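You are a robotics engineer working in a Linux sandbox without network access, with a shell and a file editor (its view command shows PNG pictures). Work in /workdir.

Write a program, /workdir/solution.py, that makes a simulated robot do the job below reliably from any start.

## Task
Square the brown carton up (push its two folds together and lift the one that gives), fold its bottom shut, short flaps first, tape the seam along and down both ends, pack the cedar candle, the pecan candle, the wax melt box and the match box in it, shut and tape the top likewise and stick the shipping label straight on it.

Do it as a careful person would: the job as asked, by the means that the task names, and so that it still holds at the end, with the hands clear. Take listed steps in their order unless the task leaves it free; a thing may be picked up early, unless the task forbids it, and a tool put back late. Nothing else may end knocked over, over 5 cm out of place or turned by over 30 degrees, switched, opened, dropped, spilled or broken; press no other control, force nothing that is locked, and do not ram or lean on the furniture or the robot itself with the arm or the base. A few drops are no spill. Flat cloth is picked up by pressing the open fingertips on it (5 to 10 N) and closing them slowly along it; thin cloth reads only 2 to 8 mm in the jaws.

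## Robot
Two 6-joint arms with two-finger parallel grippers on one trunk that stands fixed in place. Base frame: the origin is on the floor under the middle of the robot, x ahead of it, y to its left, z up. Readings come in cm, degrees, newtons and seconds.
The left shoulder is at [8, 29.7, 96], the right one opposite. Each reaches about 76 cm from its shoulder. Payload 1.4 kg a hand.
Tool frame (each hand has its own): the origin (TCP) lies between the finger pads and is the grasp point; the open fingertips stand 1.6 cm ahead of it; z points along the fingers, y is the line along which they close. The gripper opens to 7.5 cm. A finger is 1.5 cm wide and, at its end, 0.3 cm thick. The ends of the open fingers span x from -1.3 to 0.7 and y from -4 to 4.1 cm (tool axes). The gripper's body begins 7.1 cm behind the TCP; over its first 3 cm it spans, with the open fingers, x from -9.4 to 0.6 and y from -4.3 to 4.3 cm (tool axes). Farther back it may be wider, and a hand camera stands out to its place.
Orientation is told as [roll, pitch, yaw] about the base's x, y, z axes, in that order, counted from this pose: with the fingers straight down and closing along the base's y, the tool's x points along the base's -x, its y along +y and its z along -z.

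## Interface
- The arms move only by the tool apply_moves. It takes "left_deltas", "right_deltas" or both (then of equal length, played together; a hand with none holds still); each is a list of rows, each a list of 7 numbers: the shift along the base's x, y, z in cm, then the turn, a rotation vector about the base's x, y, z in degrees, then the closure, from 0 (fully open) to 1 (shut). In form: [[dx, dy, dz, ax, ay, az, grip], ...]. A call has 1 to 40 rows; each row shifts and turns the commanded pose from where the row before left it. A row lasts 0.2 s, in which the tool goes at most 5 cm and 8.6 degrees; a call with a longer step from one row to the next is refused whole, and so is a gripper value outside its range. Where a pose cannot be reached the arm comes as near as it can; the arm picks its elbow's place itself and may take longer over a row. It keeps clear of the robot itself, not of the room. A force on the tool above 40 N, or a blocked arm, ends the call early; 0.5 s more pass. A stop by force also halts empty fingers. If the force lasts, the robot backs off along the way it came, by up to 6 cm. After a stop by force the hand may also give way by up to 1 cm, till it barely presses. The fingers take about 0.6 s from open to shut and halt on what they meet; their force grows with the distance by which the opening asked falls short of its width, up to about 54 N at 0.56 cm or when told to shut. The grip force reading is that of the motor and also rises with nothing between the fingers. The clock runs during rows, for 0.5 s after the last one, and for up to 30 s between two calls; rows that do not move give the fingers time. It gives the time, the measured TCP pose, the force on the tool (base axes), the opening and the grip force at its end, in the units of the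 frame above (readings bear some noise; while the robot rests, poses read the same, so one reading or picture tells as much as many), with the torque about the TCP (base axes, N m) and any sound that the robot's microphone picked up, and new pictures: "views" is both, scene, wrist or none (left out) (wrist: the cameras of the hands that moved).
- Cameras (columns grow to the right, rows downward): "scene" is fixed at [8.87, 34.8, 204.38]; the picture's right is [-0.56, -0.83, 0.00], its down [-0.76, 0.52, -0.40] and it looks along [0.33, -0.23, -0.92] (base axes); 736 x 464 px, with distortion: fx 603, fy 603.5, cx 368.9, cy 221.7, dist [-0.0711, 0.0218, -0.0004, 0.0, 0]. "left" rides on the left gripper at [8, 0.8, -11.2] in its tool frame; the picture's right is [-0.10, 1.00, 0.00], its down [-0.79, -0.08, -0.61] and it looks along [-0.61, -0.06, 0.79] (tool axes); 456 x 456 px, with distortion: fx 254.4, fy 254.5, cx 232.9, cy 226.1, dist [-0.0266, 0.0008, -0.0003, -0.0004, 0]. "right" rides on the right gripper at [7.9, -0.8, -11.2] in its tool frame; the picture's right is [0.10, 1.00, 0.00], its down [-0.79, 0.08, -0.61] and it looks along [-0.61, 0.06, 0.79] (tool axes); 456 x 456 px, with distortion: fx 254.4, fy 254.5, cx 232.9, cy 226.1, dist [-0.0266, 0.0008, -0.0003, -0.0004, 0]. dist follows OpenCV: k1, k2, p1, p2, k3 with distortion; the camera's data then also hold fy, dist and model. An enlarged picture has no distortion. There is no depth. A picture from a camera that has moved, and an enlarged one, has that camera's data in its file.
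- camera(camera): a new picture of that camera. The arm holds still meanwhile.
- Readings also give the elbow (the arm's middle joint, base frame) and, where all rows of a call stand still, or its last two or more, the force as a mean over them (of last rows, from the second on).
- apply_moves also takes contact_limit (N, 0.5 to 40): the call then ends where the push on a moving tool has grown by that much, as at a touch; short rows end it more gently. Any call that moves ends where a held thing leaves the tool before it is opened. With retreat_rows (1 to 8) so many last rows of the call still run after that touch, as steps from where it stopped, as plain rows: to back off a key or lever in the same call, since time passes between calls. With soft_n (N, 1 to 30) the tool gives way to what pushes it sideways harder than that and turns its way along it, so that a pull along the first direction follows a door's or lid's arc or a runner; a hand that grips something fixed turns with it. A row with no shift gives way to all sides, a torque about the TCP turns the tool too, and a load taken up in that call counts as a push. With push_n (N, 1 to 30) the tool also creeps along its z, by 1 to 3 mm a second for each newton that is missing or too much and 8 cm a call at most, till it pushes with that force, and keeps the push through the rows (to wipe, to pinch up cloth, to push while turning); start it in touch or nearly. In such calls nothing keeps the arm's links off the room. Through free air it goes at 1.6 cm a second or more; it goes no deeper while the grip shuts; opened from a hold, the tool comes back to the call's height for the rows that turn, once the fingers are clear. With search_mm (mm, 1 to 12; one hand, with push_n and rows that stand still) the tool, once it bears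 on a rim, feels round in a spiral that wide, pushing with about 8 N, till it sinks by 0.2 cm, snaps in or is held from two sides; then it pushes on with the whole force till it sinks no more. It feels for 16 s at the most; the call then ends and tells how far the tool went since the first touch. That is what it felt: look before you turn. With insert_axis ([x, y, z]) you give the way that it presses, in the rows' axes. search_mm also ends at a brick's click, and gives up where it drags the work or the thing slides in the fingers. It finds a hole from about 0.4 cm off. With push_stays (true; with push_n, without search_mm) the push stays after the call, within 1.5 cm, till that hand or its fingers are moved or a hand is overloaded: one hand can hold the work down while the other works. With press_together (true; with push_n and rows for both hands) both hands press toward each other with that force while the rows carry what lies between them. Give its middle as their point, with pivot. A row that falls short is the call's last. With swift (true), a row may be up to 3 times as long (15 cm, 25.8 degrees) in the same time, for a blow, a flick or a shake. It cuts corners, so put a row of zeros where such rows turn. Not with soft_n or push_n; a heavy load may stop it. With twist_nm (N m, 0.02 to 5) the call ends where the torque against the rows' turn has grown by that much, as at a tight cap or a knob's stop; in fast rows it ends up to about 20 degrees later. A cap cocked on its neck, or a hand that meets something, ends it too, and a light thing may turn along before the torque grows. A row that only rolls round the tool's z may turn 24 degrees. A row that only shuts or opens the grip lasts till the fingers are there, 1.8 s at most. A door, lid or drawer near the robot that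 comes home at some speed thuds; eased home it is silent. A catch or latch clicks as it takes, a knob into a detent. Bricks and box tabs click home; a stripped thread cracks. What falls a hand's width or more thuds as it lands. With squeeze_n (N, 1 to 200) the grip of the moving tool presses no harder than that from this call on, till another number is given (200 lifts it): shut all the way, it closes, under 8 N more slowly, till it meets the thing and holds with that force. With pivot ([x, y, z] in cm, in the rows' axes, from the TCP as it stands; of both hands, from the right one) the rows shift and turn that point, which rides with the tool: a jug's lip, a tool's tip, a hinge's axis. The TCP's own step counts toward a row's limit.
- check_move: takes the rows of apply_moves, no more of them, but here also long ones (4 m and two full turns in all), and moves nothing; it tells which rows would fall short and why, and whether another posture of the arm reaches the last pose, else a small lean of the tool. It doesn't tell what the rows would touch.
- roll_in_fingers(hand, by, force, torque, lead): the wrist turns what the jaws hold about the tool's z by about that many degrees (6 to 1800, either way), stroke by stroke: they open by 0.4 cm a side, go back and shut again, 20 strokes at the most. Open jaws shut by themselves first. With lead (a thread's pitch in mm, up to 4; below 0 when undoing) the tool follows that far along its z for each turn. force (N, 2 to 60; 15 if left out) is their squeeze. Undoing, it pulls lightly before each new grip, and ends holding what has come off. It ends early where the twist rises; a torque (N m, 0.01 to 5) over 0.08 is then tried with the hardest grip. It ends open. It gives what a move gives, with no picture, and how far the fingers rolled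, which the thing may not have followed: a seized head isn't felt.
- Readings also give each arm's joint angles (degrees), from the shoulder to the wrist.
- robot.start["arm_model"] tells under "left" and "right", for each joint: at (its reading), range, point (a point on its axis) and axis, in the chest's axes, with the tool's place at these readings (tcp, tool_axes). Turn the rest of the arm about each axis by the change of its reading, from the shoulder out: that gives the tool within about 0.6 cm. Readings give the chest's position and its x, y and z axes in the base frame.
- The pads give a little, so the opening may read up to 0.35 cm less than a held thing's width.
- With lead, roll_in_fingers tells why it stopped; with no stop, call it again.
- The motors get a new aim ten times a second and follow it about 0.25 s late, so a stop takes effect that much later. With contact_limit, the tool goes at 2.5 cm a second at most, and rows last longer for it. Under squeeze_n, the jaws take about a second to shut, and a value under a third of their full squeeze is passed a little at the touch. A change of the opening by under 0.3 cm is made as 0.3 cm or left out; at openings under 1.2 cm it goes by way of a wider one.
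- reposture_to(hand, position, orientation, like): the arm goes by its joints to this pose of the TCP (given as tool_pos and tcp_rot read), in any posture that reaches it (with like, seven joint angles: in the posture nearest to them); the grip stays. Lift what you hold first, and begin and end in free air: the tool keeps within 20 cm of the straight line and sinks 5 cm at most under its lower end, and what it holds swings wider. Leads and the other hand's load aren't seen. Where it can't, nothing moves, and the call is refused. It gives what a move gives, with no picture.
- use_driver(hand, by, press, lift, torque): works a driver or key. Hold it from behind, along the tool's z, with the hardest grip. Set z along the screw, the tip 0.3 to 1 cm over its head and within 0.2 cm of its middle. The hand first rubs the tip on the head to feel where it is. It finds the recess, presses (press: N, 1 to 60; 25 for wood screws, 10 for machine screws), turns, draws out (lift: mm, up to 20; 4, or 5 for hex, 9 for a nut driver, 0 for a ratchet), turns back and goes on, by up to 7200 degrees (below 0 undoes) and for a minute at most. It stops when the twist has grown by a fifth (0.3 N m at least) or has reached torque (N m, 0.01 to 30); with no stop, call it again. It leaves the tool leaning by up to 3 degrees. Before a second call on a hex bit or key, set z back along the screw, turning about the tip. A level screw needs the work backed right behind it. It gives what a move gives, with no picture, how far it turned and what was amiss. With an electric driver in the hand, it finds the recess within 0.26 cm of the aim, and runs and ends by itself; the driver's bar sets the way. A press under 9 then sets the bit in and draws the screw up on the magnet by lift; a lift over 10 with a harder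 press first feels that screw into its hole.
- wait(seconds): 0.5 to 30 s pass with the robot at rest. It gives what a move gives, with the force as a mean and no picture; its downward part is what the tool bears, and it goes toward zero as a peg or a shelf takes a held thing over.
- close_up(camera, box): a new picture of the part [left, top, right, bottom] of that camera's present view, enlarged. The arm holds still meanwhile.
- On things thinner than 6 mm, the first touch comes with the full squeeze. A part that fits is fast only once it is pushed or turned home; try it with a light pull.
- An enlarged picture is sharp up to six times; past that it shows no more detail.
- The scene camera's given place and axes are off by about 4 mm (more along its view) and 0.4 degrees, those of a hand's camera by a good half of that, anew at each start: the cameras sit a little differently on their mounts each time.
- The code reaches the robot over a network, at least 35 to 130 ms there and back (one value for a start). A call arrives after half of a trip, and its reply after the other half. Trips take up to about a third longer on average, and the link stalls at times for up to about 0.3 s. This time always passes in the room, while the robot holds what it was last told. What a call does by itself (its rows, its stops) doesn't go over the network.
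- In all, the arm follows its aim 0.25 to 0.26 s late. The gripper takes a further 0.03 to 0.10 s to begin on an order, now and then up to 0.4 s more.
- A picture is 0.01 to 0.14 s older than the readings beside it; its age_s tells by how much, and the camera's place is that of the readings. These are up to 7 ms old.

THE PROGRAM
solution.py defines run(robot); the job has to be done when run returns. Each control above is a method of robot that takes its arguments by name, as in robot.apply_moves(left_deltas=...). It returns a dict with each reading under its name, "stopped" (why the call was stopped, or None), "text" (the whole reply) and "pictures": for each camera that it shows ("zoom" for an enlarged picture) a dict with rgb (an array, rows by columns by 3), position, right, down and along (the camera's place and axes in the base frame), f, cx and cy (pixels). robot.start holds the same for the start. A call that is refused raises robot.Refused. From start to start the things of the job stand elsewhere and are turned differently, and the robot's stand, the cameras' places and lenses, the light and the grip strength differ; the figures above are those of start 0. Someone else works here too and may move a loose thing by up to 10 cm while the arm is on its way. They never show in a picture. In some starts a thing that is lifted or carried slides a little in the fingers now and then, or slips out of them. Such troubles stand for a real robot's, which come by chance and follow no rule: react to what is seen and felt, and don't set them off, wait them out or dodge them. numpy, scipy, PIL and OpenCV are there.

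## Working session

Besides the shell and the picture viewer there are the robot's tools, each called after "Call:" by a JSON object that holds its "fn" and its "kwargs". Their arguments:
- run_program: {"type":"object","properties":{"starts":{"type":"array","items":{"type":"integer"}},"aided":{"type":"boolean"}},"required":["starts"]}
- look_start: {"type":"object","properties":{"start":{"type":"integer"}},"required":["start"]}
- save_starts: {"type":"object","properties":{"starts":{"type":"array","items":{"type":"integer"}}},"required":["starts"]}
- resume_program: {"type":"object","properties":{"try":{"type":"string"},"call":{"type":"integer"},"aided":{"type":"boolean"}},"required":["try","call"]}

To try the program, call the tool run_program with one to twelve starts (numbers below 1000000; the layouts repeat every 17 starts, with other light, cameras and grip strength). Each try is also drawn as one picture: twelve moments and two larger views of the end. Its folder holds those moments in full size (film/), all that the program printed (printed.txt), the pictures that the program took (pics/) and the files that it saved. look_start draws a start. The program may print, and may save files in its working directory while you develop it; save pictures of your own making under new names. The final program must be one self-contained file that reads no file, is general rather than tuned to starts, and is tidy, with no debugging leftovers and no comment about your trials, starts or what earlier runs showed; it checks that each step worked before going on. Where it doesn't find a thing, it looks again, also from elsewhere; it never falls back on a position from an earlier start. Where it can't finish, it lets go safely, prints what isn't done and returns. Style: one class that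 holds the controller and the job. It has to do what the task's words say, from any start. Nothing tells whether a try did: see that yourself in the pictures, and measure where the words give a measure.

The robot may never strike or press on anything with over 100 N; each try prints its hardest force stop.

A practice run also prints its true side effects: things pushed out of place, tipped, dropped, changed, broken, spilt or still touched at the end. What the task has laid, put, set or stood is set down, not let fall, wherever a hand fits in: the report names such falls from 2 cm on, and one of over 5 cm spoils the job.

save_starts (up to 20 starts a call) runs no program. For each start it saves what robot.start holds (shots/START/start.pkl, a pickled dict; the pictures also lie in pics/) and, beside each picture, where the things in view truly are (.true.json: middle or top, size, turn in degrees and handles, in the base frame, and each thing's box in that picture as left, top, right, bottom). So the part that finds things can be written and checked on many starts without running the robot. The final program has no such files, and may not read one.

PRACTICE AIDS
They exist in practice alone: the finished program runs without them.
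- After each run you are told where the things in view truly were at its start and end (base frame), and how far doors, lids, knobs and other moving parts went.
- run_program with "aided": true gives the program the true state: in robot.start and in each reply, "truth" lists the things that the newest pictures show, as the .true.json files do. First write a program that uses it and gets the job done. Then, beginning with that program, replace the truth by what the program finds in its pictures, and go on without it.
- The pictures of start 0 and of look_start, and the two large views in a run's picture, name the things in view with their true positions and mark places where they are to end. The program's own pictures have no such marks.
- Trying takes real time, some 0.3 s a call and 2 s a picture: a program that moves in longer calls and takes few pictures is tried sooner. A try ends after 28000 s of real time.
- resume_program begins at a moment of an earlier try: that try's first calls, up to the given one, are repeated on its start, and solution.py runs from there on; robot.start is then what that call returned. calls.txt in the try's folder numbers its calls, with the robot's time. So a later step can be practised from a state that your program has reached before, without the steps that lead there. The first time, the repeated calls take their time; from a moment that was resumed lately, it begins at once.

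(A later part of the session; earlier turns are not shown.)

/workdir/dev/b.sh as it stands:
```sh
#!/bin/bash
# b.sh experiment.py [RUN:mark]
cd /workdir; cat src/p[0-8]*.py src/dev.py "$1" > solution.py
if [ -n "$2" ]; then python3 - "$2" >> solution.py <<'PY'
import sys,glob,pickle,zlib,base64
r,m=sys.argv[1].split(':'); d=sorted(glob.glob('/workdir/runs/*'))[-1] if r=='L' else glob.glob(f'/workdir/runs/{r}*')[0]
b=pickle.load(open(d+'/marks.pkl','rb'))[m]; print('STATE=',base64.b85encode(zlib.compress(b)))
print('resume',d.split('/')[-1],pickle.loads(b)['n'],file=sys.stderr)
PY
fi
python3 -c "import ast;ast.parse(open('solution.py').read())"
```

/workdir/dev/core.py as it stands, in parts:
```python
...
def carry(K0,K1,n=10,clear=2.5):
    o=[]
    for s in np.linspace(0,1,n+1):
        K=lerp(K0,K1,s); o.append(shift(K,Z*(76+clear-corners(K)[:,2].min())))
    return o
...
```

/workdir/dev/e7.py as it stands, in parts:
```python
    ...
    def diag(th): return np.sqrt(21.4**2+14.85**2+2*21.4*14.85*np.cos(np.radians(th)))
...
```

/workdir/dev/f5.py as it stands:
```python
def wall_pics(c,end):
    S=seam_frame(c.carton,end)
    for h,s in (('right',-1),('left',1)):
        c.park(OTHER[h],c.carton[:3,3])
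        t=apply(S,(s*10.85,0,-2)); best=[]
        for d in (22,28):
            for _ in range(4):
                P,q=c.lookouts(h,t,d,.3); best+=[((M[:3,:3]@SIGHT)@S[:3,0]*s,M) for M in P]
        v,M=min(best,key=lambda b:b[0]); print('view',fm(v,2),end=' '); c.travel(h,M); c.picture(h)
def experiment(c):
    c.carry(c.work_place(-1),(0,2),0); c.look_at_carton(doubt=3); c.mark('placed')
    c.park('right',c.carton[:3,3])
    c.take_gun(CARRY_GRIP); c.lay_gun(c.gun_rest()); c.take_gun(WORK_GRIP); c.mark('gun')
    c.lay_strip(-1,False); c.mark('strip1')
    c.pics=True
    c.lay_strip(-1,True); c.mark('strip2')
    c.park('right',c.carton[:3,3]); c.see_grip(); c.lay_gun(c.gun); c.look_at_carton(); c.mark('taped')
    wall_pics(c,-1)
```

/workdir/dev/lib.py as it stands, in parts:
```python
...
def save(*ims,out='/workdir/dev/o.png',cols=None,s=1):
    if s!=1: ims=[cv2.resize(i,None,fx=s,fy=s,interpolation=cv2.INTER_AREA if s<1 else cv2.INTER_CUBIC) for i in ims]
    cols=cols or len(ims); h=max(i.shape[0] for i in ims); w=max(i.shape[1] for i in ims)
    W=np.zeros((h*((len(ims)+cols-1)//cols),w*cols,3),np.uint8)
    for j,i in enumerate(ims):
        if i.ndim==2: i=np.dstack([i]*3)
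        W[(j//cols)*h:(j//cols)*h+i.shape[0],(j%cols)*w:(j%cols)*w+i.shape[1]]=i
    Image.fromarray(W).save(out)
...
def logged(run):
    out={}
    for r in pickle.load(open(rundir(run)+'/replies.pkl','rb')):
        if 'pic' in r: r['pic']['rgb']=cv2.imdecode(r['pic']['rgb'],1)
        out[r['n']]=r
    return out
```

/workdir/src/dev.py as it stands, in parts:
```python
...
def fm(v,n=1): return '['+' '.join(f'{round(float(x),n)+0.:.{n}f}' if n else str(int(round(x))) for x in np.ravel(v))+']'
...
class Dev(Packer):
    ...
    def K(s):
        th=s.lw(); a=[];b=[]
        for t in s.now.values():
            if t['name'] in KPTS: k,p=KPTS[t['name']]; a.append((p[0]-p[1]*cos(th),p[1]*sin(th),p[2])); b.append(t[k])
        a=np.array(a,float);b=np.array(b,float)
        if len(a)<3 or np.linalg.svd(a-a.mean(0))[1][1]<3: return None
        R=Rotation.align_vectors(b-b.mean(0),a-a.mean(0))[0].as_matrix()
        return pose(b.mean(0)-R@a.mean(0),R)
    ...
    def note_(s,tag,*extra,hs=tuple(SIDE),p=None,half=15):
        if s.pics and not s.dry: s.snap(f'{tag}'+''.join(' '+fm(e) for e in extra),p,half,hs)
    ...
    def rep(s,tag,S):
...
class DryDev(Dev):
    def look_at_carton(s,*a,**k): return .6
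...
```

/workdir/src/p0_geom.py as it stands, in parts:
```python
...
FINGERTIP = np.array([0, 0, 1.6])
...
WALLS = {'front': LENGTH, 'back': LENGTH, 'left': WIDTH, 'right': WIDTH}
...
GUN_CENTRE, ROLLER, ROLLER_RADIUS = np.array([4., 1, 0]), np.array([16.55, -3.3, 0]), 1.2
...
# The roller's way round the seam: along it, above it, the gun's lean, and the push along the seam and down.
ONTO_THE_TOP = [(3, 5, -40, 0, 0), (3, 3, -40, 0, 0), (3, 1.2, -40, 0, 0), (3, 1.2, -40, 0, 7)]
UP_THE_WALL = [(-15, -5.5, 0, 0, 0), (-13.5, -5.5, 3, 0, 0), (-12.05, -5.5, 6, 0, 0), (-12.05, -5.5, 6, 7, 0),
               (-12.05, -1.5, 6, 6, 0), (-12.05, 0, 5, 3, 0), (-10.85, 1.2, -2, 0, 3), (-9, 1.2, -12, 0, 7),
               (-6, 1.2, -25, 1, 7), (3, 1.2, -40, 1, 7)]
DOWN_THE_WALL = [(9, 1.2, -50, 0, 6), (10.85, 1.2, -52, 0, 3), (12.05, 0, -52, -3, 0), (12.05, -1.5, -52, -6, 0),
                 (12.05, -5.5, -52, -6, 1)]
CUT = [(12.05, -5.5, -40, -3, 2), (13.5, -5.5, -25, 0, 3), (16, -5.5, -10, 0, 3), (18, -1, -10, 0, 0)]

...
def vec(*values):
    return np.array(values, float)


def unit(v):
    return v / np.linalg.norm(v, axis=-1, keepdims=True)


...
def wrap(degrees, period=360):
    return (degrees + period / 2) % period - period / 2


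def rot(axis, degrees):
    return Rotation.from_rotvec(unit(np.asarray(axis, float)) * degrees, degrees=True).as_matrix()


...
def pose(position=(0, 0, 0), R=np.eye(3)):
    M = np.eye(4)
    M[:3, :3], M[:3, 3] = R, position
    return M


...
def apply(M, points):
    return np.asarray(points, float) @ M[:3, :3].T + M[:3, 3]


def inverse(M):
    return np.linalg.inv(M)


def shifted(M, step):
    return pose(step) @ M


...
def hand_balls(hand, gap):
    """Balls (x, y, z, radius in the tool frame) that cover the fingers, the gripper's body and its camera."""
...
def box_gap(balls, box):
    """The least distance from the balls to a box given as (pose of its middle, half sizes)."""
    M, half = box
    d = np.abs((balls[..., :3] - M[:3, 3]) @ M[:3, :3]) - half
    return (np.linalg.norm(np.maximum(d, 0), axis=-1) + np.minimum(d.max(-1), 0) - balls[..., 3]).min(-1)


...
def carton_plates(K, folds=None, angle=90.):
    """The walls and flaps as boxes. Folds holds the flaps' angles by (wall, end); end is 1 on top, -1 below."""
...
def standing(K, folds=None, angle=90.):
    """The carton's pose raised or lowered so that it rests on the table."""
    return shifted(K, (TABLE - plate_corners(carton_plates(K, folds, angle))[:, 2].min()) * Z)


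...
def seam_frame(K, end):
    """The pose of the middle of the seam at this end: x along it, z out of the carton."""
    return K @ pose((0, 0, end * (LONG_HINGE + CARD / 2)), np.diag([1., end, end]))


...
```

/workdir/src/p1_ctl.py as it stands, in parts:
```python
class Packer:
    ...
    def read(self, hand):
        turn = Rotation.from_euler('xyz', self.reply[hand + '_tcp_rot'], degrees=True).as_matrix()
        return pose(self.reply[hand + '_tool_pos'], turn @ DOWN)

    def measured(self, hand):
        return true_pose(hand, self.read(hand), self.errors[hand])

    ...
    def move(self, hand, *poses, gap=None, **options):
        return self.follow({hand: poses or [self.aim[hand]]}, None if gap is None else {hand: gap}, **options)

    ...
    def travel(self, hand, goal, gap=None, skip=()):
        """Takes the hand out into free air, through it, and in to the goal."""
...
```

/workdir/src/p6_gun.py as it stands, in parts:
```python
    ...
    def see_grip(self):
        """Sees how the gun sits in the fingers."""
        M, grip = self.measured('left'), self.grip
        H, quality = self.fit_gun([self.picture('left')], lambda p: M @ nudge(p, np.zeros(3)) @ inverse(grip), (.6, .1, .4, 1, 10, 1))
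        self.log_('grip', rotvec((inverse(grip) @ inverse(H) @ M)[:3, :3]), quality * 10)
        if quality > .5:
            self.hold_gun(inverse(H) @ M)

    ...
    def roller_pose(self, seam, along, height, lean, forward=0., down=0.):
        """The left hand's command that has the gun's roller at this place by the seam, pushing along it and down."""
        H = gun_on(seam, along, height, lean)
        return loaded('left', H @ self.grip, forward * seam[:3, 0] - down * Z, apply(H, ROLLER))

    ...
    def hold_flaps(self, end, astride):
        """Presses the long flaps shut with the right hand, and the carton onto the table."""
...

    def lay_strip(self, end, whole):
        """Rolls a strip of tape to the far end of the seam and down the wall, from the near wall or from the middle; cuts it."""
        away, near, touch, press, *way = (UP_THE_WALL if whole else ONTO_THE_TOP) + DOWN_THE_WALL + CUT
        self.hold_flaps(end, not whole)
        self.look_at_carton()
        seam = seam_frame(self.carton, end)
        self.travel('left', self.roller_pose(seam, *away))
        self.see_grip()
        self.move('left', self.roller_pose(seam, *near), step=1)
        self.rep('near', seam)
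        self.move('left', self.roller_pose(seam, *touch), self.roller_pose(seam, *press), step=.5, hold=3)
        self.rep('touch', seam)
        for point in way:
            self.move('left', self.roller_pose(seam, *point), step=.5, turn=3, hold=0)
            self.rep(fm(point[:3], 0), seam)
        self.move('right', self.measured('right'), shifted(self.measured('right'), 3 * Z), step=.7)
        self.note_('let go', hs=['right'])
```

Call:
{"fn": "resume_program", "kwargs": {"try": "057_start5", "call": 189, "aided": true}}

```text
start 5: the program ran to its end; ended at 589 s after 123 calls; force stops 0; side effects: none; picture: runs/063_start5/film.png
truly, at the start (base frame, cm): brown carton middle [46.2, 3.0, 76.2], turned -92.0 degrees; cedar candle middle [62.0, 29.4, 78.3], turned -91.0 degrees; brown carton inside top [41.7, 3.2, 83.6], turned -92.0 degrees; pecan candle middle [54.0, 20.6, 78.3], turned -91.0 degrees; wax melt box middle [62.0, 20.4, 77.8], turned -91.0 degrees; match box middle [54.0, 29.7, 77.5], turned -91.0 degrees; shipping label middle [49.3, -35.9, 83.5], turned -118.0 degrees; brown carton back bottom flap middle [36.8, -11.1, 77.1], turned to 0.0 degrees (shut 90.0, open 0.0); brown carton back wall middle [45.6, -11.5, 77.1], turned to 178.0 degrees (shut 90.0, open 0.0); brown carton front bottom flap middle [37.5, 3.4, 76.2], turned to 0.0 degrees (shut 90.0, open 0.0); brown carton left bottom flap middle [38.0, 6.6, 76.8], turned to 0.0 degrees (shut 90.0, open 0.0); brown carton left wall middle [46.3, 6.3, 76.8], turned to 2.0 degrees (shut 90.0, open 0.0); brown carton back top flap middle [54.3, -11.8, 77.1], turned to 0.0 degrees (shut 90.0, open 0.0); brown carton front top flap middle [55.0, 2.6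, 76.2], turned to 0.0 degrees (shut 90.0, open 0.0); brown carton left top flap middle [54.7, 5.9, 76.8], turned to 0.0 degrees (shut 90.0, open 0.0); teal t-shirt middle [49.1, 63.9, 79.1], its own corners (two of the hem, then the upper outer ends) [[45.9, 62.8, 76.9], [48.5, 62.2, 76.1], [54.9, 55.3, 76.1], [46.4, 73.9, 76.2]], the middle of its top edge [53.4, 65.6, 76.2], 21% lying open
truly, at the end (base frame, cm): brown carton middle [54.9, 2.2, 88.4], turned -175.0 degrees; cedar candle middle [62.0, 29.4, 78.3], turned -91.0 degrees; brown carton inside top [55.6, -5.2, 92.9], turned -175.0 degrees; pecan candle middle [54.0, 20.6, 78.3], turned -91.0 degrees; wax melt box middle [62.0, 20.4, 77.8], turned -91.0 degrees; match box middle [54.0, 29.7, 77.5], turned -91.0 degrees; shipping label middle [49.3, -35.9, 83.5], turned -118.0 degrees; brown carton front bottom flap middle [55.2, -1.4, 93.4], turned to 90.5 degrees (shut 90.0, open 0.0); brown carton right bottom flap middle [48.6, -5.8, 92.9], turned to 93.0 degrees (shut 90.0, open 0.0); brown carton left bottom flap middle [62.6, -4.6, 92.9], turned to 93.2 degrees (shut 90.0, open 0.0); brown carton back bottom flap middle [55.9, -8.9, 93.4], turned to 90.5 degrees (shut 90.0, open 0.0); brown carton front top flap middle [54.9, 2.4, 79.6], turned to -2.1 degrees (shut 90.0, open 0.0); brown carton right wall middle [44.9, -6.1, 88.4], turned to 90.1 degrees (shut 90.0, open 0.0); brown carton left wall middle [66.2, -4.3, 88.4], turned to 90.1 degrees (shut 90.0, open 0.0); brown carton back wall middle [56.2, -12.6, 88.4], turned to 89.9 degrees (shut 90.0, open 0.0); order tray middle [57.9, 25.0, 76.6], turned -91.0 degrees
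truly, parts that move: brown carton back bottom flap turns from 90 (shut) to 0 (open) degrees: 0 at the start, 0 to 90.7 on the way, 90.5 at the end; brown carton back wall turns from 90 (shut) to 0 (open) degrees: 178 at the start, 45 to 178 on the way, 89.9 at the end; brown carton front bottom flap turns from 90 (shut) to 0 (open) degrees: 0 at the start, -2.5 to 90.6 on the way, 90.5 at the end; brown carton left bottom flap turns from 90 (shut) to 0 (open) degrees: 0 at the start, 0 to 172 on the way, 93.2 at the end; brown carton left wall turns from 90 (shut) to 0 (open) degrees: 2 at the start, 2 to 135 on the way, 90.1 at the end; brown carton back top flap turns from 90 (shut) to 0 (open) degrees: 0 at the start, -4.8 to 7.4 on the way, -1.3 at the end; brown carton front top flap turns from 90 (shut) to 0 (open) degrees: 0 at the start, -2.1 to 8.3 on the way, -2.1 at the end; brown carton left top flap turns from 90 (shut) to 0 (open) degrees: 0 at the start, 0 to 0 on the way, 0 at the end
<work on the carton: [49.0 -1.0 88.5]46 2.1> <pinch: [32 60 60 40 -30 -30] 2.0 2.0> #195 saw q0.57/1 fb47 bb49 err[0.6 0.5 0.1]0,-0 | bb48 fb50 lb90 rb90 w89 K[43.7 -5.1 88.4] x45
#204 saw q0.56/1 fb47 bb49 err[0.6 0.5 0.0]0,0 | rb89 w90 K[48.0 -1.9 88.4] x46

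@placed=204 t370 <gun: [51.0 44.7 78.9]-3 9.0> <lay the gun down: [37.5 48.6 78.9]-43 1.8> <gun: [37.2 48.2 78.9]-43 11.0> 
@gun=226 t412 <hold: [4] 4.0> #229 saw q0.51/1 fb47 bb49 err[0.6 0.5 0.0]0,0 | 
<hold: [4] 4.0> #234 saw q0.49/1  err[0.6 0.5 0.1]1,0 | bb90 fb90 rb90 K[47.7 -1.7 88.4] x45
<grip: [0 -1 0] 8.2> 
@strip1=248 t467 <hold: [50] 0.8> #252 saw q0.51/1  err[0.7 0.5 0.1]1,0 | bb91 fb91 lb95 rb95 K[47.7 -1.8 88.4]
<hold: [50] 0.7> #256 saw q0.50/1  err[0.6 0.5 0.1]1,0 | rb94
<grip: [1 -3 0] 7.8> #262 near [-13.8 -0.6 -4.8] true[-14.3 -0.7 -4.7] l2 s-3 y0 F [-1 -1 -2] 
#264 touch [-11.0 -0.4 -4.8] true[-12.2 -0.6 -4.7] l6 s-3 y-1 F [-6 0 -3] 
#266 [-12 -2 6] [-11.0 0.2 -2.7] true[-12.2 -0.1 -2.7] l6 s-1 y1 F [-5 0 -7] 
#268 [-12 0 5] [-11.2 0.0 -0.9] true[-12.1 -0.3 -1.0] l6 s-2 y0 F [-2 1 -8] 
#270 [-11 1 -2] [-11.4 1.7 -2.3] true[-12.2 1.5 -2.4] l-3 s3 y1 F [-1 0 -5] fb90
#272 [-9 1 -12] [-11.3 4.9 -5.4] true[-12.3 4.7 -5.3] l-16 s10 y3 F [-3 -2 -4] 
#274 [-6 1 -25] [-11.6 5.8 -3.9] true[-12.7 5.5 -3.6] l-32 s9 y8 F [-8 4 -4] 
#276 [3 1 -40] [-4.3 5.3 -1.1] true[-12.9 4.9 -0.5] l-51 s6 y-21 F [-8 5 0] K[54.0 -3.6 88.4] x15
#278 [9 1 -50] [9.3 0.3 -0.1] true[-0.5 9.8 -0.1] l-40 s-1 y-41 F [-1 4 -2] bt-5 K[55.5 -4.8 88.4] x5
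#280 [11 1 -52] [10.9 0.3 -0.5] true[0.5 10.4 0.0] l-43 s-0 y-42 F [-3 3 -5] 
#282 [12 0 -52] [8.7 1.1 1.0] true[-1.8 9.6 1.6] l-51 s-0 y-38 F [-2 0 -3] 
#284 [12 -2 -52] [6.2 2.3 0.7] true[-4.2 9.0 1.4] l-57 s1 y-35 F [1 -1 -3] 
#286 [12 -6 -52] [5.8 2.2 0.2] true[-4.4 8.7 1.0] l-59 s-1 y-34 F [2 1 3] bt-4 K[55.5 -4.9 88.4]
#288 [12 -6 -40] [6.7 2.2 -1.0] true[-4.4 10.1 -0.1] l-46 s-2 y-33 F [4 1 6] lb94 K[55.6 -5.3 88.4]
#290 [14 -6 -25] [10.2 -0.7 -1.0] true[-0.7 10.1 -0.1] l-25 s-4 y-34 F [0 2 7] 
#292 [16 -6 -10] [15.1 1.3 -8.6] true[2.1 15.0 -8.4] l-15 s5 y-40 F [2 -3 -4] K[55.6 -5.2 88.4]
#294 [18 -1 -10] [18.2 -0.6 -1.1] true[5.6 15.3 -0.9] l-9 s0 y-39 F [0 1 -6] 
#296 let go |r [48.9 -10.7 96.2] F[0 -1 -2] bb90 lb93 rb93 K[55.5 -5.2 88.4]

@strip2=296 t544 <grip: [0 -2 2] 7.9> #306 saw q0.05/1  err[-4.4 2.3 0.0]54,0 | 

@taped=306 t563 view [-0.92] view [-0.70]
```

```bash
cd /workdir && ls runs/063_start5/pics | grep png | tail -32 | tr '\n' ' '; python3 - <<'E'
exec(open('/workdir/dev/lib.py').read())
L=logged('063'); ns=[n for n in L if 'pic' in L[n]]; print(ns[-8:])
ims=[L[n]['pic']['rgb'] for n in (264,268,272,306,ns[-2],ns[-1])]
ims=[cv2.resize(i,(int(i.shape[1]*400/i.shape[0]),400)) for i in ims]
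save(*ims,cols=3)
E
```

```text
230_zoom.png 239_zoom.png 245_left.png 259_left.png 267_zoom.png 272_zoom.png 274_left.png 292_zoom.png 296_zoom.png 301_left.png 303_zoom.png 305_zoom.png 307_zoom.png 309_zoom.png 311_zoom.png 313_zoom.png 315_zoom.png 317_zoom.png 320_zoom.png 322_zoom.png 324_zoom.png 326_zoom.png 328_zoom.png 330_zoom.png 332_zoom.png 334_zoom.png 336_zoom.png 338_zoom.png 341_left.png 349_zoom.png 352_right.png 356_left.png [290, 292, 294, 296, 299, 306, 309, 312]
```

View /workdir/dev/o.png

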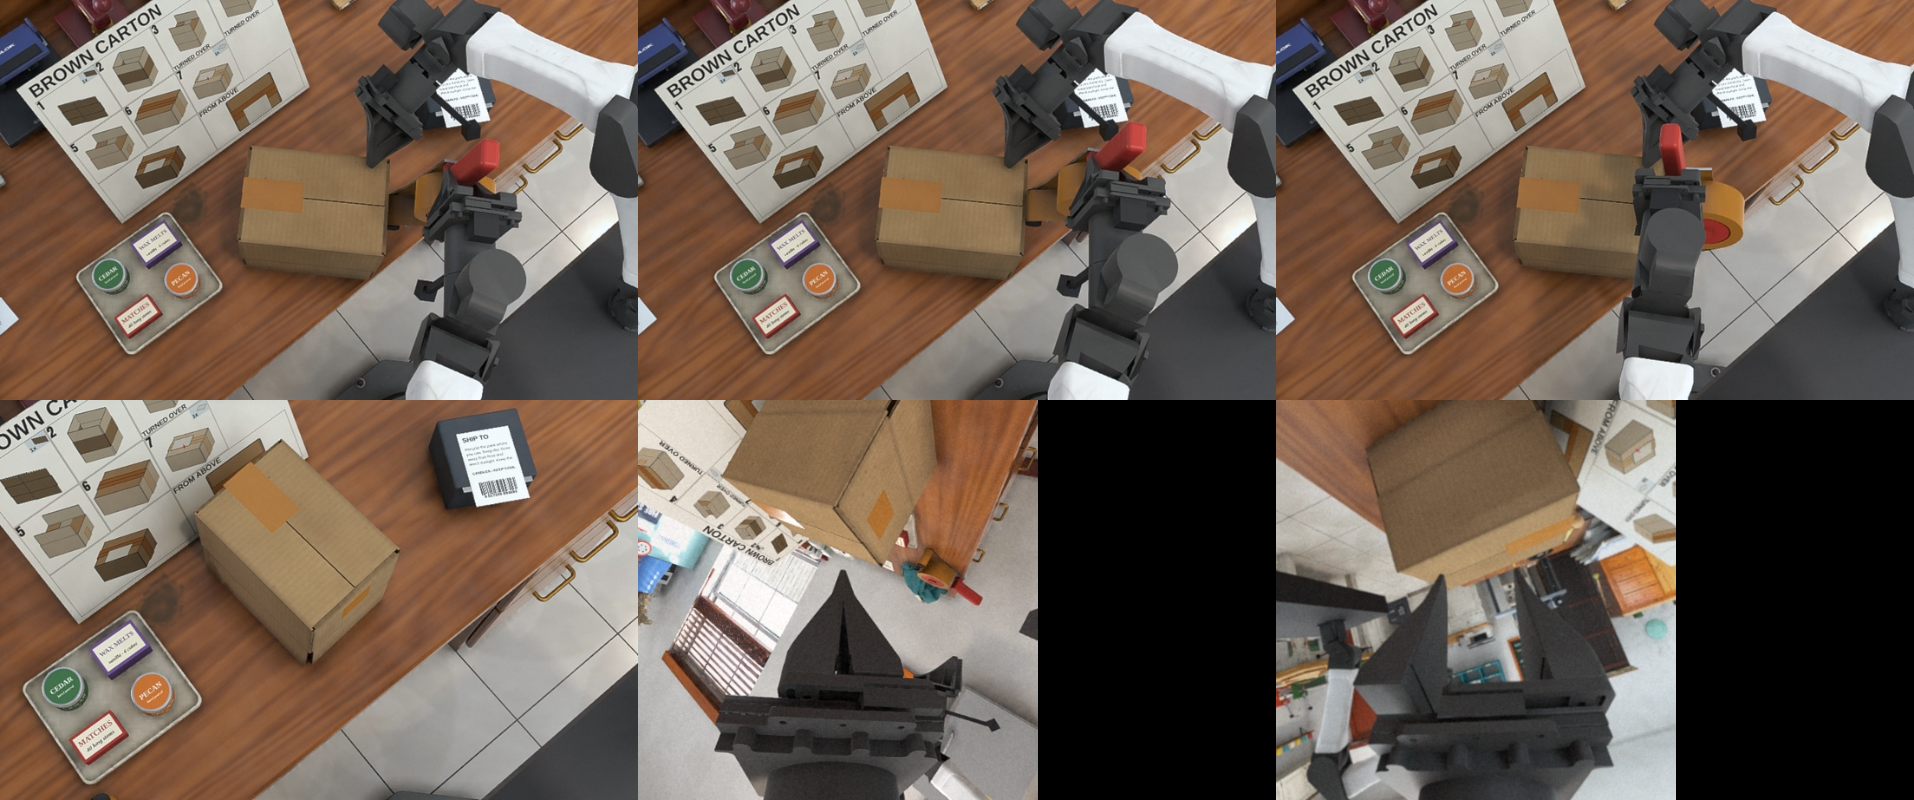

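```bash
cd /workdir && python3 - <<'E'
s=open('src/p0_geom.py').read()
a=s.index("ONTO_THE_TOP ="); b=s.index("CUT =")
s=s[:a]+"""ONTO_THE_TOP = [(3, 5, -40, 0, 0), (3, 3, -40, 0, 0), (3, 1.2, -40, 0, 0), (3, 1.2, -40, 0, 7)]
UP_THE_WALL = [(-15, -6, 0, 0, 0), (-13.5, -6, 3, 0, 0), (-12.05, -6, 6, 0, 0), (-12.05, -6, 6, 6, 0),
               (-12.05, -3, 6, 6, 0), (-12.05, -.7, 6, 5, 0), (-12.05, .7, 5, 3, 0), (-10.5, 1.2, 0, 0, 1),
               (-9, 1.2, -10, 0, 6), (-6, 1.2, -25, 0, 7), (-1.5, 1.2, -33, 0, 7), (3, 1.2, -40, 0, 7)]
DOWN_THE_WALL = [(6, 1.2, -45, 0, 7), (9.5, 1.2, -50, 0, 6), (11.5, 1, -52, 0, 3), (12.05, -.5, -52, -1.5, 0),
                 (12.05, -2, -52, -5, 0), (12.05, -5.5, -52, -6, 0)]
"""+s[b:]
open('src/p0_geom.py','w').write(s)
s=open('src/p6_gun.py').read()
a=s.index("    def lay_strip")
s=s[:a]+'''    def roller_at(self, seam):
        return apply(inverse(seam) @ self.measured('left') @ inverse(self.grip), ROLLER)

    def roll(self, seam, way):
        """Rolls on from the first point of the way, leading the soft arm by what it trails. False if the roller strays."""
        places = np.array([(along, 0, height) for along, height, *_ in way])
        push = unit(vec(way[0][3], 0, -way[0][4]))
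        seam = seam @ pose(.7 * push * np.clip((self.roller_at(seam) - places[0]) @ push, -1.5, 1.5))
        lead, aside = .6, 0.
        for point, place, onward in zip(way[1:], places[1:], unit(np.diff(places, axis=0))):
            for _ in range(4):
                self.move('left', self.roller_pose(seam @ pose(lead * onward + aside * Y), *point), step=.5, turn=3, hold=0)
                self.rep(fm(point[:3], 0) + fm(lead), seam)
                off = place - self.roller_at(seam)
                lead, aside = np.clip(lead + .7 * off @ onward, 0, 3), np.clip(aside + .5 * off[1], -1.5, 1.5)
                if np.linalg.norm(off) > 2.8:
                    return False
                if off @ onward < .5:
                    break
            else:
                return False
        return True

    def lay_strip(self, end, whole):
        """Rolls a strip of tape to the far end of the seam and down the wall, from the near wall or from the middle; cuts it."""
        away, near, touch, *way = (UP_THE_WALL if whole else ONTO_THE_TOP) + DOWN_THE_WALL
        self.hold_flaps(end, not whole)
        self.look_at_carton()
        seam = seam_frame(self.carton, end)
        self.travel('left', self.roller_pose(seam, *away))
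        self.see_grip()
        self.move('left', self.roller_pose(seam, *near), step=1)
        self.rep('near', seam)
        self.move('left', self.roller_pose(seam, *touch), self.roller_pose(seam, *way[0]), step=.5, hold=3)
        self.rep('touch', seam)
        if not self.roll(seam, way) and not self.dry:
            raise RuntimeError('the roller strayed')
        for point in CUT:
            self.move('left', self.roller_pose(seam, *point), step=.5, turn=3, hold=0)
            self.rep(fm(point[:3], 0), seam)
        self.move('right', self.measured('right'), shifted(self.measured('right'), 3 * Z), step=.7)
        self.note_('let go', hs=['right'])
'''
open('src/p6_gun.py','w').write(s)
s=open('dev/f5.py').read()
a=s.index("    c.carry(c.work"); b=s.index("    c.pics=True")
open('dev/f7.py','w').write(s[:a]+s[b:])
E
dev/b.sh dev/f7.py 063:strip1 && python3 dev/dry.py 5 | tail -c 100
```

```text
n back=-0.3 r:carton right=-0.2 | 270:l:table=-0.3 | 271:l:table=-0.2 | 272:l:table=-0.2 (31 calls)resume 063_start5 248
```

Call:
{"fn": "resume_program", "kwargs": {"try": "063_start5", "call": 248, "aided": true}}

```text
start 5: the program crashed; ended at 505 s after 24 calls; force stops 0; side effects: order carton back bottom is still touched; order gun is still touched; picture: runs/064_start5/film.png
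truly, at the start (base frame, cm): brown carton middle [46.2, 3.0, 76.2], turned -92.0 degrees; cedar candle middle [62.0, 29.4, 78.3], turned -91.0 degrees; brown carton inside top [41.7, 3.2, 83.6], turned -92.0 degrees; pecan candle middle [54.0, 20.6, 78.3], turned -91.0 degrees; wax melt box middle [62.0, 20.4, 77.8], turned -91.0 degrees; match box middle [54.0, 29.7, 77.5], turned -91.0 degrees; shipping label middle [49.3, -35.9, 83.5], turned -118.0 degrees; brown carton back bottom flap middle [36.8, -11.1, 77.1], turned to 0.0 degrees (shut 90.0, open 0.0); brown carton back wall middle [45.6, -11.5, 77.1], turned to 178.0 degrees (shut 90.0, open 0.0); brown carton front bottom flap middle [37.5, 3.4, 76.2], turned to 0.0 degrees (shut 90.0, open 0.0); brown carton left bottom flap middle [38.0, 6.6, 76.8], turned to 0.0 degrees (shut 90.0, open 0.0); brown carton left wall middle [46.3, 6.3, 76.8], turned to 2.0 degrees (shut 90.0, open 0.0); brown carton back top flap middle [54.3, -11.8, 77.1], turned to 0.0 degrees (shut 90.0, open 0.0); brown carton front top flap middle [55.0, 2.6, 76.2], turned to 0.0 degrees (shut 90.0, open 0.0); brown carton left top flap middle [54.7, 5.9, 76.8], turned to 0.0 degrees (shut 90.0, open 0.0); teal t-shirt middle [49.1, 63.9, 79.1], its own corners (two of the hem, then the upper outer ends) [[45.9, 62.8, 76.9], [48.5, 62.2, 76.1], [54.9, 55.3, 76.1], [46.4, 73.9, 76.2]], the middle of its top edge [53.4, 65.6, 76.2], 21% lying open
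truly, at the end (base frame, cm): brown carton middle [42.4, 3.4, 88.4], turned -135.0 degrees; cedar candle middle [62.0, 29.4, 78.3], turned -91.0 degrees; brown carton inside top [47.7, -1.8, 92.9], turned -135.0 degrees; pecan candle middle [54.0, 20.6, 78.3], turned -91.0 degrees; wax melt box middle [62.0, 20.4, 77.8], turned -91.0 degrees; match box middle [54.0, 29.7, 77.5], turned -91.0 degrees; shipping label middle [49.3, -35.9, 83.5], turned -118.0 degrees; red tape gun middle [36.7, -13.1, 107.9], turned 49.0 degrees; brown carton right bottom flap middle [42.8, -6.8, 92.8], turned to 94.0 degrees (shut 90.0, open 0.0); brown carton back bottom flap middle [50.4, -4.4, 93.4], turned to 90.6 degrees (shut 90.0, open 0.0); brown carton right wall middle [40.2, -9.4, 88.4], turned to 90.2 degrees (shut 90.0, open 0.0); brown carton back wall middle [53.0, -7.0, 88.4], turned to 89.8 degrees (shut 90.0, open 0.0); brown carton front bottom flap middle [45.0, 0.8, 93.4], turned to 90.5 degrees (shut 90.0, open 0.0); brown carton right top flap middle [40.2, -9.4, 80.0], turned to -0.0 degrees (shut 90.0, open 0.0); brown carton left bottom flap middle [52.6, 3.2, 92.8], turned to 94.6 degrees (shut 90.0, open 0.0); brown carton back top flap middle [53.0, -7.0, 79.6], turned to -0.1 degrees (shut 90.0, open 0.0)
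truly, parts that move: brown carton back bottom flap turns from 90 (shut) to 0 (open) degrees: 0 at the start, 0 to 90.7 on the way, 90.6 at the end; brown carton back wall turns from 90 (shut) to 0 (open) degrees: 178 at the start, 89.2 to 178 on the way, 89.8 at the end; brown carton front bottom flap turns from 90 (shut) to 0 (open) degrees: 0 at the start, 0 to 90.6 on the way, 90.5 at the end; brown carton left bottom flap turns from 90 (shut) to 0 (open) degrees: 0 at the start, 0 to 95 on the way, 94.6 at the end; brown carton left wall turns from 90 (shut) to 0 (open) degrees: 2 at the start, 2 to 90.8 on the way, 90.2 at the end; brown carton back top flap turns from 90 (shut) to 0 (open) degrees: 0 at the start, -0.5 to 1.7 on the way, -0.1 at the end; brown carton front top flap turns from 90 (shut) to 0 (open) degrees: 0 at the start, 0 to 3 on the way, 2.7 at the end; brown carton left top flap turns from 90 (shut) to 0 (open) degrees: 0 at the start, 0 to 0 on the way, 0 at the end
<hold: [50] 0.8> #252 saw q0.51/1  err[0.6 0.5 0.1]1,0 | bb91 fb91 lb95 rb94 K[47.7 -1.8 88.4]
<hold: [50] 0.8> #256 saw q0.49/1  err[0.6 0.5 0.1]1,0 | 
<grip: [0 0 0] 7.9> #262 near [-13.9 -0.6 -5.2] true[-14.4 -0.3 -5.2] l2 s-2 y-0 F [-1 0 -3] 
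#264 touch [-11.2 -0.5 -5.0] true[-12.2 -0.4 -5.0] l6 s-2 y-2 F [-5 0 -2] fb90
#266 [-12 -3 6][0.6] [-11.7 0.1 -3.5] true[-12.2 0.1 -3.6] l6 s-0 y0 F [-7 0 -6] 
#268 [-12 -3 6][1.0] [-11.7 0.1 -3.2] true[-12.1 0.0 -3.2] l7 s-0 y2 F [-8 -3 -7] 
#270 [-12 -1 6][1.1] [-11.7 0.0 -0.8] true[-12.2 -0.1 -0.9] l6 s-0 y2 F [-4 0 -7] 
#272 [-12 1 5][1.1] [-8.6 0.3 1.2] true[-8.5 0.3 1.1] l9 s0 y-3 F [0 0 -7] 
Traceback (most recent call last):
  File "solution.py", line 1719, in run
    try: experiment(c)
         ~~~~~~~~~~^^^
  File "solution.py", line 1752, in experiment
    c.lay_strip(-1,True); c.mark('strip2')
    ~~~~~~~~~~~^^^^^^^^^
  File "solution.py", line 1612, in lay_strip
    raise RuntimeError('the roller strayed')
RuntimeError: the roller strayed
```

```bash
cd /workdir && python3 - <<'E'
s=open('src/p0_geom.py').read()
s=s.replace("(-12.05, -.7, 6, 5, 0), (-12.05, .7, 5, 3, 0), (-10.5, 1.2, 0, 0, 1),","(-12.05, -1, 6, 4, 0), (-12.05, .4, 5, 1.8, 0), (-10.5, 1.2, 0, 0, 2),")
open('src/p0_geom.py','w').write(s)
s=open('src/p6_gun.py').read()
s=s.replace("if np.linalg.norm(off) > 2.8:","if abs(off[1]) > 2 or off @ onward > 3:").replace("np.clip(lead + .7 * off @ onward, 0, 3)","np.clip(lead + .7 * off @ onward, .3, 3)")
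open('src/p6_gun.py','w').write(s)
E
dev/b.sh dev/f7.py 063:strip1
```

```text
resume 063_start5 248
```

Call:
{"fn": "resume_program", "kwargs": {"try": "063_start5", "call": 248, "aided": true}}

```text
start 5: the program ran to its end; ended at 592 s after 78 calls; force stops 0; side effects: none; picture: runs/065_start5/film.png
truly, at the start (base frame, cm): brown carton middle [46.2, 3.0, 76.2], turned -92.0 degrees; cedar candle middle [62.0, 29.4, 78.3], turned -91.0 degrees; brown carton inside top [41.7, 3.2, 83.6], turned -92.0 degrees; pecan candle middle [54.0, 20.6, 78.3], turned -91.0 degrees; wax melt box middle [62.0, 20.4, 77.8], turned -91.0 degrees; match box middle [54.0, 29.7, 77.5], turned -91.0 degrees; shipping label middle [49.3, -35.9, 83.5], turned -118.0 degrees; brown carton back bottom flap middle [36.8, -11.1, 77.1], turned to 0.0 degrees (shut 90.0, open 0.0); brown carton back wall middle [45.6, -11.5, 77.1], turned to 178.0 degrees (shut 90.0, open 0.0); brown carton front bottom flap middle [37.5, 3.4, 76.2], turned to 0.0 degrees (shut 90.0, open 0.0); brown carton left bottom flap middle [38.0, 6.6, 76.8], turned to 0.0 degrees (shut 90.0, open 0.0); brown carton left wall middle [46.3, 6.3, 76.8], turned to 2.0 degrees (shut 90.0, open 0.0); brown carton back top flap middle [54.3, -11.8, 77.1], turned to 0.0 degrees (shut 90.0, open 0.0); brown carton front top flap middle [55.0, 2.6, 76.2], turned to 0.0 degrees (shut 90.0, open 0.0); brown carton left top flap middle [54.7, 5.9, 76.8], turned to 0.0 degrees (shut 90.0, open 0.0); teal t-shirt middle [49.1, 63.9, 79.1], its own corners (two of the hem, then the upper outer ends) [[45.9, 62.8, 76.9], [48.5, 62.2, 76.1], [54.9, 55.3, 76.1], [46.4, 73.9, 76.2]], the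 middle of its top edge [53.4, 65.6, 76.2], 21% lying open
truly, at the end (base frame, cm): brown carton middle [41.8, 3.3, 88.4], turned -133.0 degrees; cedar candle middle [62.0, 29.4, 78.3], turned -91.0 degrees; brown carton inside top [47.3, -1.8, 92.9], turned -133.0 degrees; pecan candle middle [54.0, 20.6, 78.3], turned -91.0 degrees; wax melt box middle [62.0, 20.4, 77.8], turned -91.0 degrees; match box middle [54.0, 29.7, 77.5], turned -91.0 degrees; shipping label middle [49.3, -35.9, 83.5], turned -118.0 degrees; brown carton left bottom flap middle [52.0, 3.4, 92.8], turned to 94.4 degrees (shut 90.0, open 0.0); brown carton left wall middle [54.5, 6.1, 88.4], turned to 90.2 degrees (shut 90.0, open 0.0); brown carton front bottom flap middle [44.5, 0.8, 93.4], turned to 90.5 degrees (shut 90.0, open 0.0); brown carton back bottom flap middle [50.1, -4.3, 93.4], turned to 90.6 degrees (shut 90.0, open 0.0); brown carton left top flap middle [54.5, 6.1, 80.0], turned to 0.0 degrees (shut 90.0, open 0.0); brown carton back wall middle [52.8, -6.8, 88.4], turned to 89.8 degrees (shut 90.0, open 0.0); brown carton right bottom flap middle [42.5, -6.9, 92.8], turned to 93.8 degrees (shut 90.0, open 0.0); brown carton front top flap middle [41.9, 3.2, 79.6], turned to 1.5 degrees (shut 90.0, open 0.0); order tray middle [57.9, 25.0, 76.6], turned -91.0 degrees
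truly, parts that move: brown carton back bottom flap turns from 90 (shut) to 0 (open) degrees: 0 at the start, 0 to 90.6 on the way, 90.6 at the end; brown carton back wall turns from 90 (shut) to 0 (open) degrees: 178 at the start, 89.8 to 178 on the way, 89.8 at the end; brown carton front bottom flap turns from 90 (shut) to 0 (open) degrees: 0 at the start, 0 to 90.6 on the way, 90.5 at the end; brown carton left bottom flap turns from 90 (shut) to 0 (open) degrees: 0 at the start, 0 to 94.9 on the way, 94.4 at the end; brown carton left wall turns from 90 (shut) to 0 (open) degrees: 2 at the start, 2 to 90.2 on the way, 90.2 at the end; brown carton back top flap turns from 90 (shut) to 0 (open) degrees: 0 at the start, 0 to 0 on the way, 0 at the end; brown carton front top flap turns from 90 (shut) to 0 (open) degrees: 0 at the start, 0 to 1.9 on the way, 1.5 at the end; brown carton left top flap turns from 90 (shut) to 0 (open) degrees: 0 at the start, 0 to 0 on the way, 0 at the end
<hold: [50] 0.8> #252 saw q0.51/1  err[0.7 0.5 0.0]1,0 | bb91 fb91 lb95 rb94 K[47.7 -1.8 88.4]
<hold: [50] 0.8> #256 saw q0.49/1  err[0.6 0.5 0.0]1,0 | 
<grip: [1 1 0] 7.9> #262 near [-13.7 -0.5 -5.3] true[-14.1 -0.5 -5.3] l2 s-2 y2 F [1 2 -5] 
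#264 touch [-11.2 -0.3 -5.2] true[-12.1 -0.3 -5.1] l6 s-1 y0 F [-4 1 -3] fb90
#266 [-12 -3 6][0.6] [-11.7 0.1 -3.7] true[-12.3 0.1 -3.8] l6 s1 y1 F [-7 1 -6] 
#268 [-12 -3 6][1.1] [-11.7 0.1 -3.1] true[-12.1 0.0 -3.2] l6 s1 y3 F [-7 1 -6] 
#270 [-12 -1 6][1.2] [-11.8 -0.1 -0.9] true[-12.1 -0.1 -1.0] l6 s1 y2 F [-4 2 -6] 
#272 [-12 0 5][1.1] [-10.5 -0.4 1.1] true[-10.7 -0.1 1.0] l6 s-0 y-2 F [1 3 -6] 
#274 [-10 1 0][0.6] [-9.9 -0.3 1.1] true[-9.9 -0.3 1.1] l0 s0 y2 F [-1 -4 0] 
#276 [-9 1 -10][0.3] [-9.2 0.0 0.9] true[-9.2 0.0 1.1] l-11 s-0 y2 F [-1 -2 0] 
#278 [-6 1 -25][0.4] [-6.6 0.9 0.7] true[-6.7 1.0 1.1] l-27 s1 y1 F [-1 3 2] 
#280 [-6 1 -25][0.9] [-6.3 0.6 0.7] true[-6.5 0.7 1.2] l-27 s1 y2 F [-1 2 0] 
#282 [-2 1 -33][1.0] [-1.6 0.4 0.6] true[-1.8 0.2 1.1] l-35 s0 y2 F [-2 2 0] 
#284 [3 1 -40][1.1] [3.0 0.0 0.6] true[2.7 -0.3 1.2] l-42 s0 y2 F [-4 4 -1] 
#286 [6 1 -45][1.1] [6.4 -0.2 0.5] true[6.1 -0.3 1.2] l-47 s0 y2 F [-3 3 0] 
#288 [10 1 -50][0.8] [10.0 -0.2 0.5] true[9.8 -0.4 1.1] l-51 s0 y1 F [-3 4 -1] 
#290 [12 1 -52][0.5] [12.8 -0.6 -0.4] true[12.9 -0.8 0.0] l-51 s0 y0 F [3 -2 -2] 
#292 [12 0 -52][0.3] [11.3 -0.3 0.0] true[11.5 -0.7 0.5] l-54 s-1 y1 F [3 -3 -1] 
#294 [12 0 -52][0.8] [11.6 -0.2 -0.4] true[11.8 -0.5 0.1] l-54 s-1 y1 F [2 -3 -3] 
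#296 [12 -2 -52][1.0] [11.2 0.2 -2.5] true[12.0 -0.5 -2.2] l-54 s-1 y2 F [5 1 -4] K[47.5 -1.8 88.4] x46
#298 [12 -6 -52][0.7] [11.1 0.2 -4.7] true[12.1 -0.6 -4.5] l-53 s-1 y2 F [5 0 -2] K[47.4 -1.8 88.4] x47
#300 [12 -6 -52][1.2] [11.0 0.2 -5.3] true[12.0 -0.8 -5.0] l-54 s-1 y3 F [6 1 -2] K[47.3 -1.8 88.4]
#302 [12 -6 -40] [11.8 0.5 -7.0] true[12.1 -0.4 -6.9] l-42 s1 y2 F [5 -1 -5] K[47.3 -1.7 88.4]
#304 [14 -6 -25] [14.4 0.2 -7.4] true[14.5 -0.6 -7.2] l-26 s1 y2 F [3 -1 -2] 
#306 [16 -6 -10] [16.9 0.3 -6.8] true[16.9 -0.6 -6.7] l-11 s1 y1 F [4 -4 -1] 
#308 [18 -1 -10] [18.1 -0.5 -0.9] true[17.7 -1.6 -0.8] l-10 s-1 y3 F [-1 2 -6] 
#310 let go |r [47.0 -10.6 96.3] F[-2 0 -2] lb94

@strip2=310 t550 <grip: [1 2 0] 8.3> #320 saw q0.48/1  err[0.6 0.5 0.1]0,-0 | 

@taped=320 t570 view [-0.95] view [-0.63]
```

```bash
cd /workdir && cat >> dev/lib.py <<'E'
def show(run,ns,h=400,cols=3):
    L=logged(run); al=[n for n in L if 'pic' in L[n]]; ims=[]
    for n in ns:
        n=al[n] if n<0 else min(al,key=lambda a:abs(a-n)); i=L[n]['pic']['rgb']; i=cv2.resize(i,(int(i.shape[1]*h/i.shape[0]),h),interpolation=cv2.INTER_AREA)
        cv2.putText(i,str(n),(2,14),0,.5,(255,255,0)); ims.append(i)
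    save(*ims,cols=min(cols,len(ims)))
E
cat > dev/show.py <<'E'
exec(open('/workdir/dev/lib.py').read())
a=sys.argv[1:]; o={'h':400,'c':3}
for k in o:
    for x in a[1:]:
        if x[0]==k: o[k]=int(x[1:]); a.remove(x)
show(a[0],list(map(int,a[1:])),o['h'],o['c'])
E
python3 dev/show.py L -3 -2 -1
```

```text
(no output)
```

View /workdir/dev/o.png

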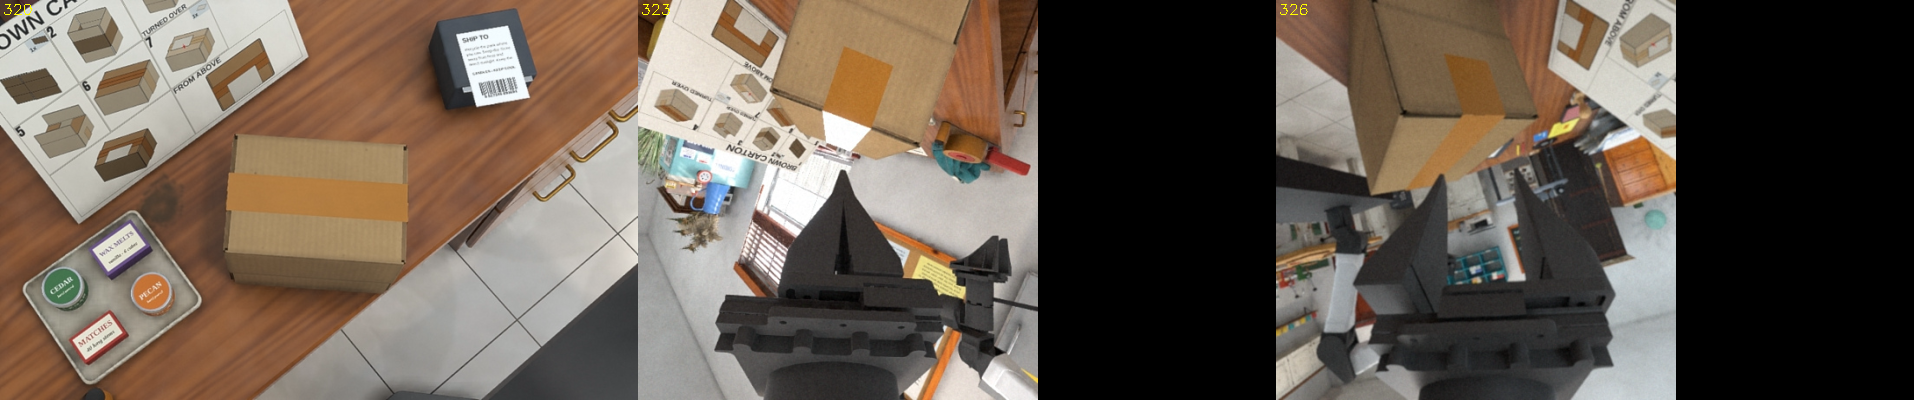

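```bash
cd /workdir && cat > dev/pk.py <<'E'
exec(open('/workdir/dev/lib.py').read())
folds={(w,-1):90 for w in WALLS}; K=standing(np.eye(4),folds); print(K[2,3])
plates=[b for n,b in carton_plates(K,folds).items() if '-1' not in n]
def study(width,height,depth,fall,spots):
    hb=hand_balls('left',width+.9)
    S=[(yaw,t,s) for yaw in range(0,360,10) for t in range(-10,36,5) for s in (0,)]
    R=np.array([rot(Z,yaw)@np.diag([1.,-1,-1])@rot(Y,t)@rot(X,s) for yaw,t,s in S])
    for kx,ky in spots:
        tip=vec(kx,ky,76.7+height-depth+fall)
        c=np.einsum('nij,kj->nki',R,hb[:,:3]-FINGERTIP)+tip; B=np.concatenate([c,np.broadcast_to(hb[:,3:],c.shape[:2]+(1,))],-1)
        room=np.min([box_gap(B+(0,0,dz,0),p) for p in plates for dz in (0,2,4,7)],0); k=np.argsort(-room)
        k2=[j for j in k if abs(wrap(S[j][0]-S[k[0]][0]))>45][0]
        print((kx,ky),fm(room[k[0]]),S[k[0]][:2],fm(room[k2]),S[k2][:2],end=' | ')
    print()
for w,h,d in ((5.4,3.8,2.0),(4.8,2.8,1.8),(4,2.2,1.6)):
    print(w,h)
    for ky in (0,1.5,2.8,4): study(w,h,d,.5,[(kx,ky) for kx in (0,1.5,3,4.5)])
E
python3 dev/pk.py
```

```text
81.275
5.4 3.8
(0, 0) [0.0] (0, 0) [0.0] (180, 0) | (1.5, 0) [0.4] (0, 10) [0.2] (180, -5) | (3, 0) [0.9] (0, 15) [-0.6] (180, 35) | (4.5, 0) [0.9] (0, 20) [-0.5] (180, -5) | 
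(0, 1.5) [-0.2] (10, 0) [-0.2] (170, 0) | (1.5, 1.5) [0.1] (10, 10) [-0.2] (90, -5) | (3, 1.5) [0.2] (10, 20) [-0.2] (90, -5) | (4.5, 1.5) [0.3] (10, 20) [-0.2] (90, -5) | 
(0, 2.8) [-0.2] (80, 0) [-0.4] (140, 0) | (1.5, 2.8) [-0.2] (30, 10) [-0.2] (80, 0) | (3, 2.8) [-0.2] (30, 10) [-0.2] (80, 0) | (4.5, 2.8) [-0.1] (20, 25) [-0.2] (80, 0) | 
(0, 4) [-0.2] (80, 5) [-0.6] (130, 10) | (1.5, 4) [-0.2] (80, 5) [-0.7] (130, 5) | (3, 4) [-0.2] (80, 5) [-0.4] (30, 25) | (4.5, 4) [-0.1] (30, 30) [-0.2] (80, 5) | 
4.8 2.8
(0, 0) [0.1] (350, 0) [0.1] (170, 0) | (1.5, 0) [0.4] (0, 10) [0.2] (180, -5) | (3, 0) [0.8] (0, 15) [-0.6] (180, 35) | (4.5, 0) [0.6] (0, 20) [-0.5] (180, -5) | 
(0, 1.5) [0.1] (170, 0) [0.0] (0, 0) | (1.5, 1.5) [0.4] (10, 10) [0.0] (180, -5) | (3, 1.5) [0.5] (10, 15) [-0.2] (90, -5) | (4.5, 1.5) [0.6] (10, 20) [-0.2] (90, -5) | 
(0, 2.8) [-0.2] (80, 0) [-0.4] (140, 0) | (1.5, 2.8) [0.1] (30, 10) [-0.2] (80, 0) | (3, 2.8) [0.0] (20, 20) [-0.2] (80, 0) | (4.5, 2.8) [0.2] (20, 25) [-0.2] (80, 0) | 
(0, 4) [-0.2] (80, 5) [-0.3] (130, 10) | (1.5, 4) [-0.2] (80, 5) [-0.5] (30, 20) | (3, 4) [-0.1] (30, 25) [-0.2] (80, 5) | (4.5, 4) [0.2] (30, 30) [-0.2] (80, 5) | 
4 2.2
(0, 0) [0.3] (350, 0) [0.3] (170, 0) | (1.5, 0) [0.4] (0, 10) [0.2] (180, -5) | (3, 0) [0.8] (0, 15) [-0.6] (180, 35) | (4.5, 0) [0.6] (0, 20) [-0.5] (180, -5) | 
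(0, 1.5) [0.3] (170, 0) [0.0] (20, 0) | (1.5, 1.5) [0.6] (10, 10) [0.2] (180, -5) | (3, 1.5) [0.7] (10, 15) [-0.2] (90, -5) | (4.5, 1.5) [0.5] (10, 20) [-0.2] (90, -5) | 
(0, 2.8) [-0.2] (80, 0) [-0.4] (140, 0) | (1.5, 2.8) [0.2] (30, 10) [-0.2] (80, 0) | (3, 2.8) [0.4] (20, 20) [-0.2] (80, 0) | (4.5, 2.8) [0.6] (20, 25) [-0.2] (80, 0) | 
(0, 4) [-0.2] (80, 5) [-0.2] (130, 10) | (1.5, 4) [-0.2] (80, 5) [-0.3] (30, 20) | (3, 4) [0.1] (30, 25) [-0.2] (80, 5) | (4.5, 4) [0.5] (30, 30) [-0.2] (80, 5) | 
```

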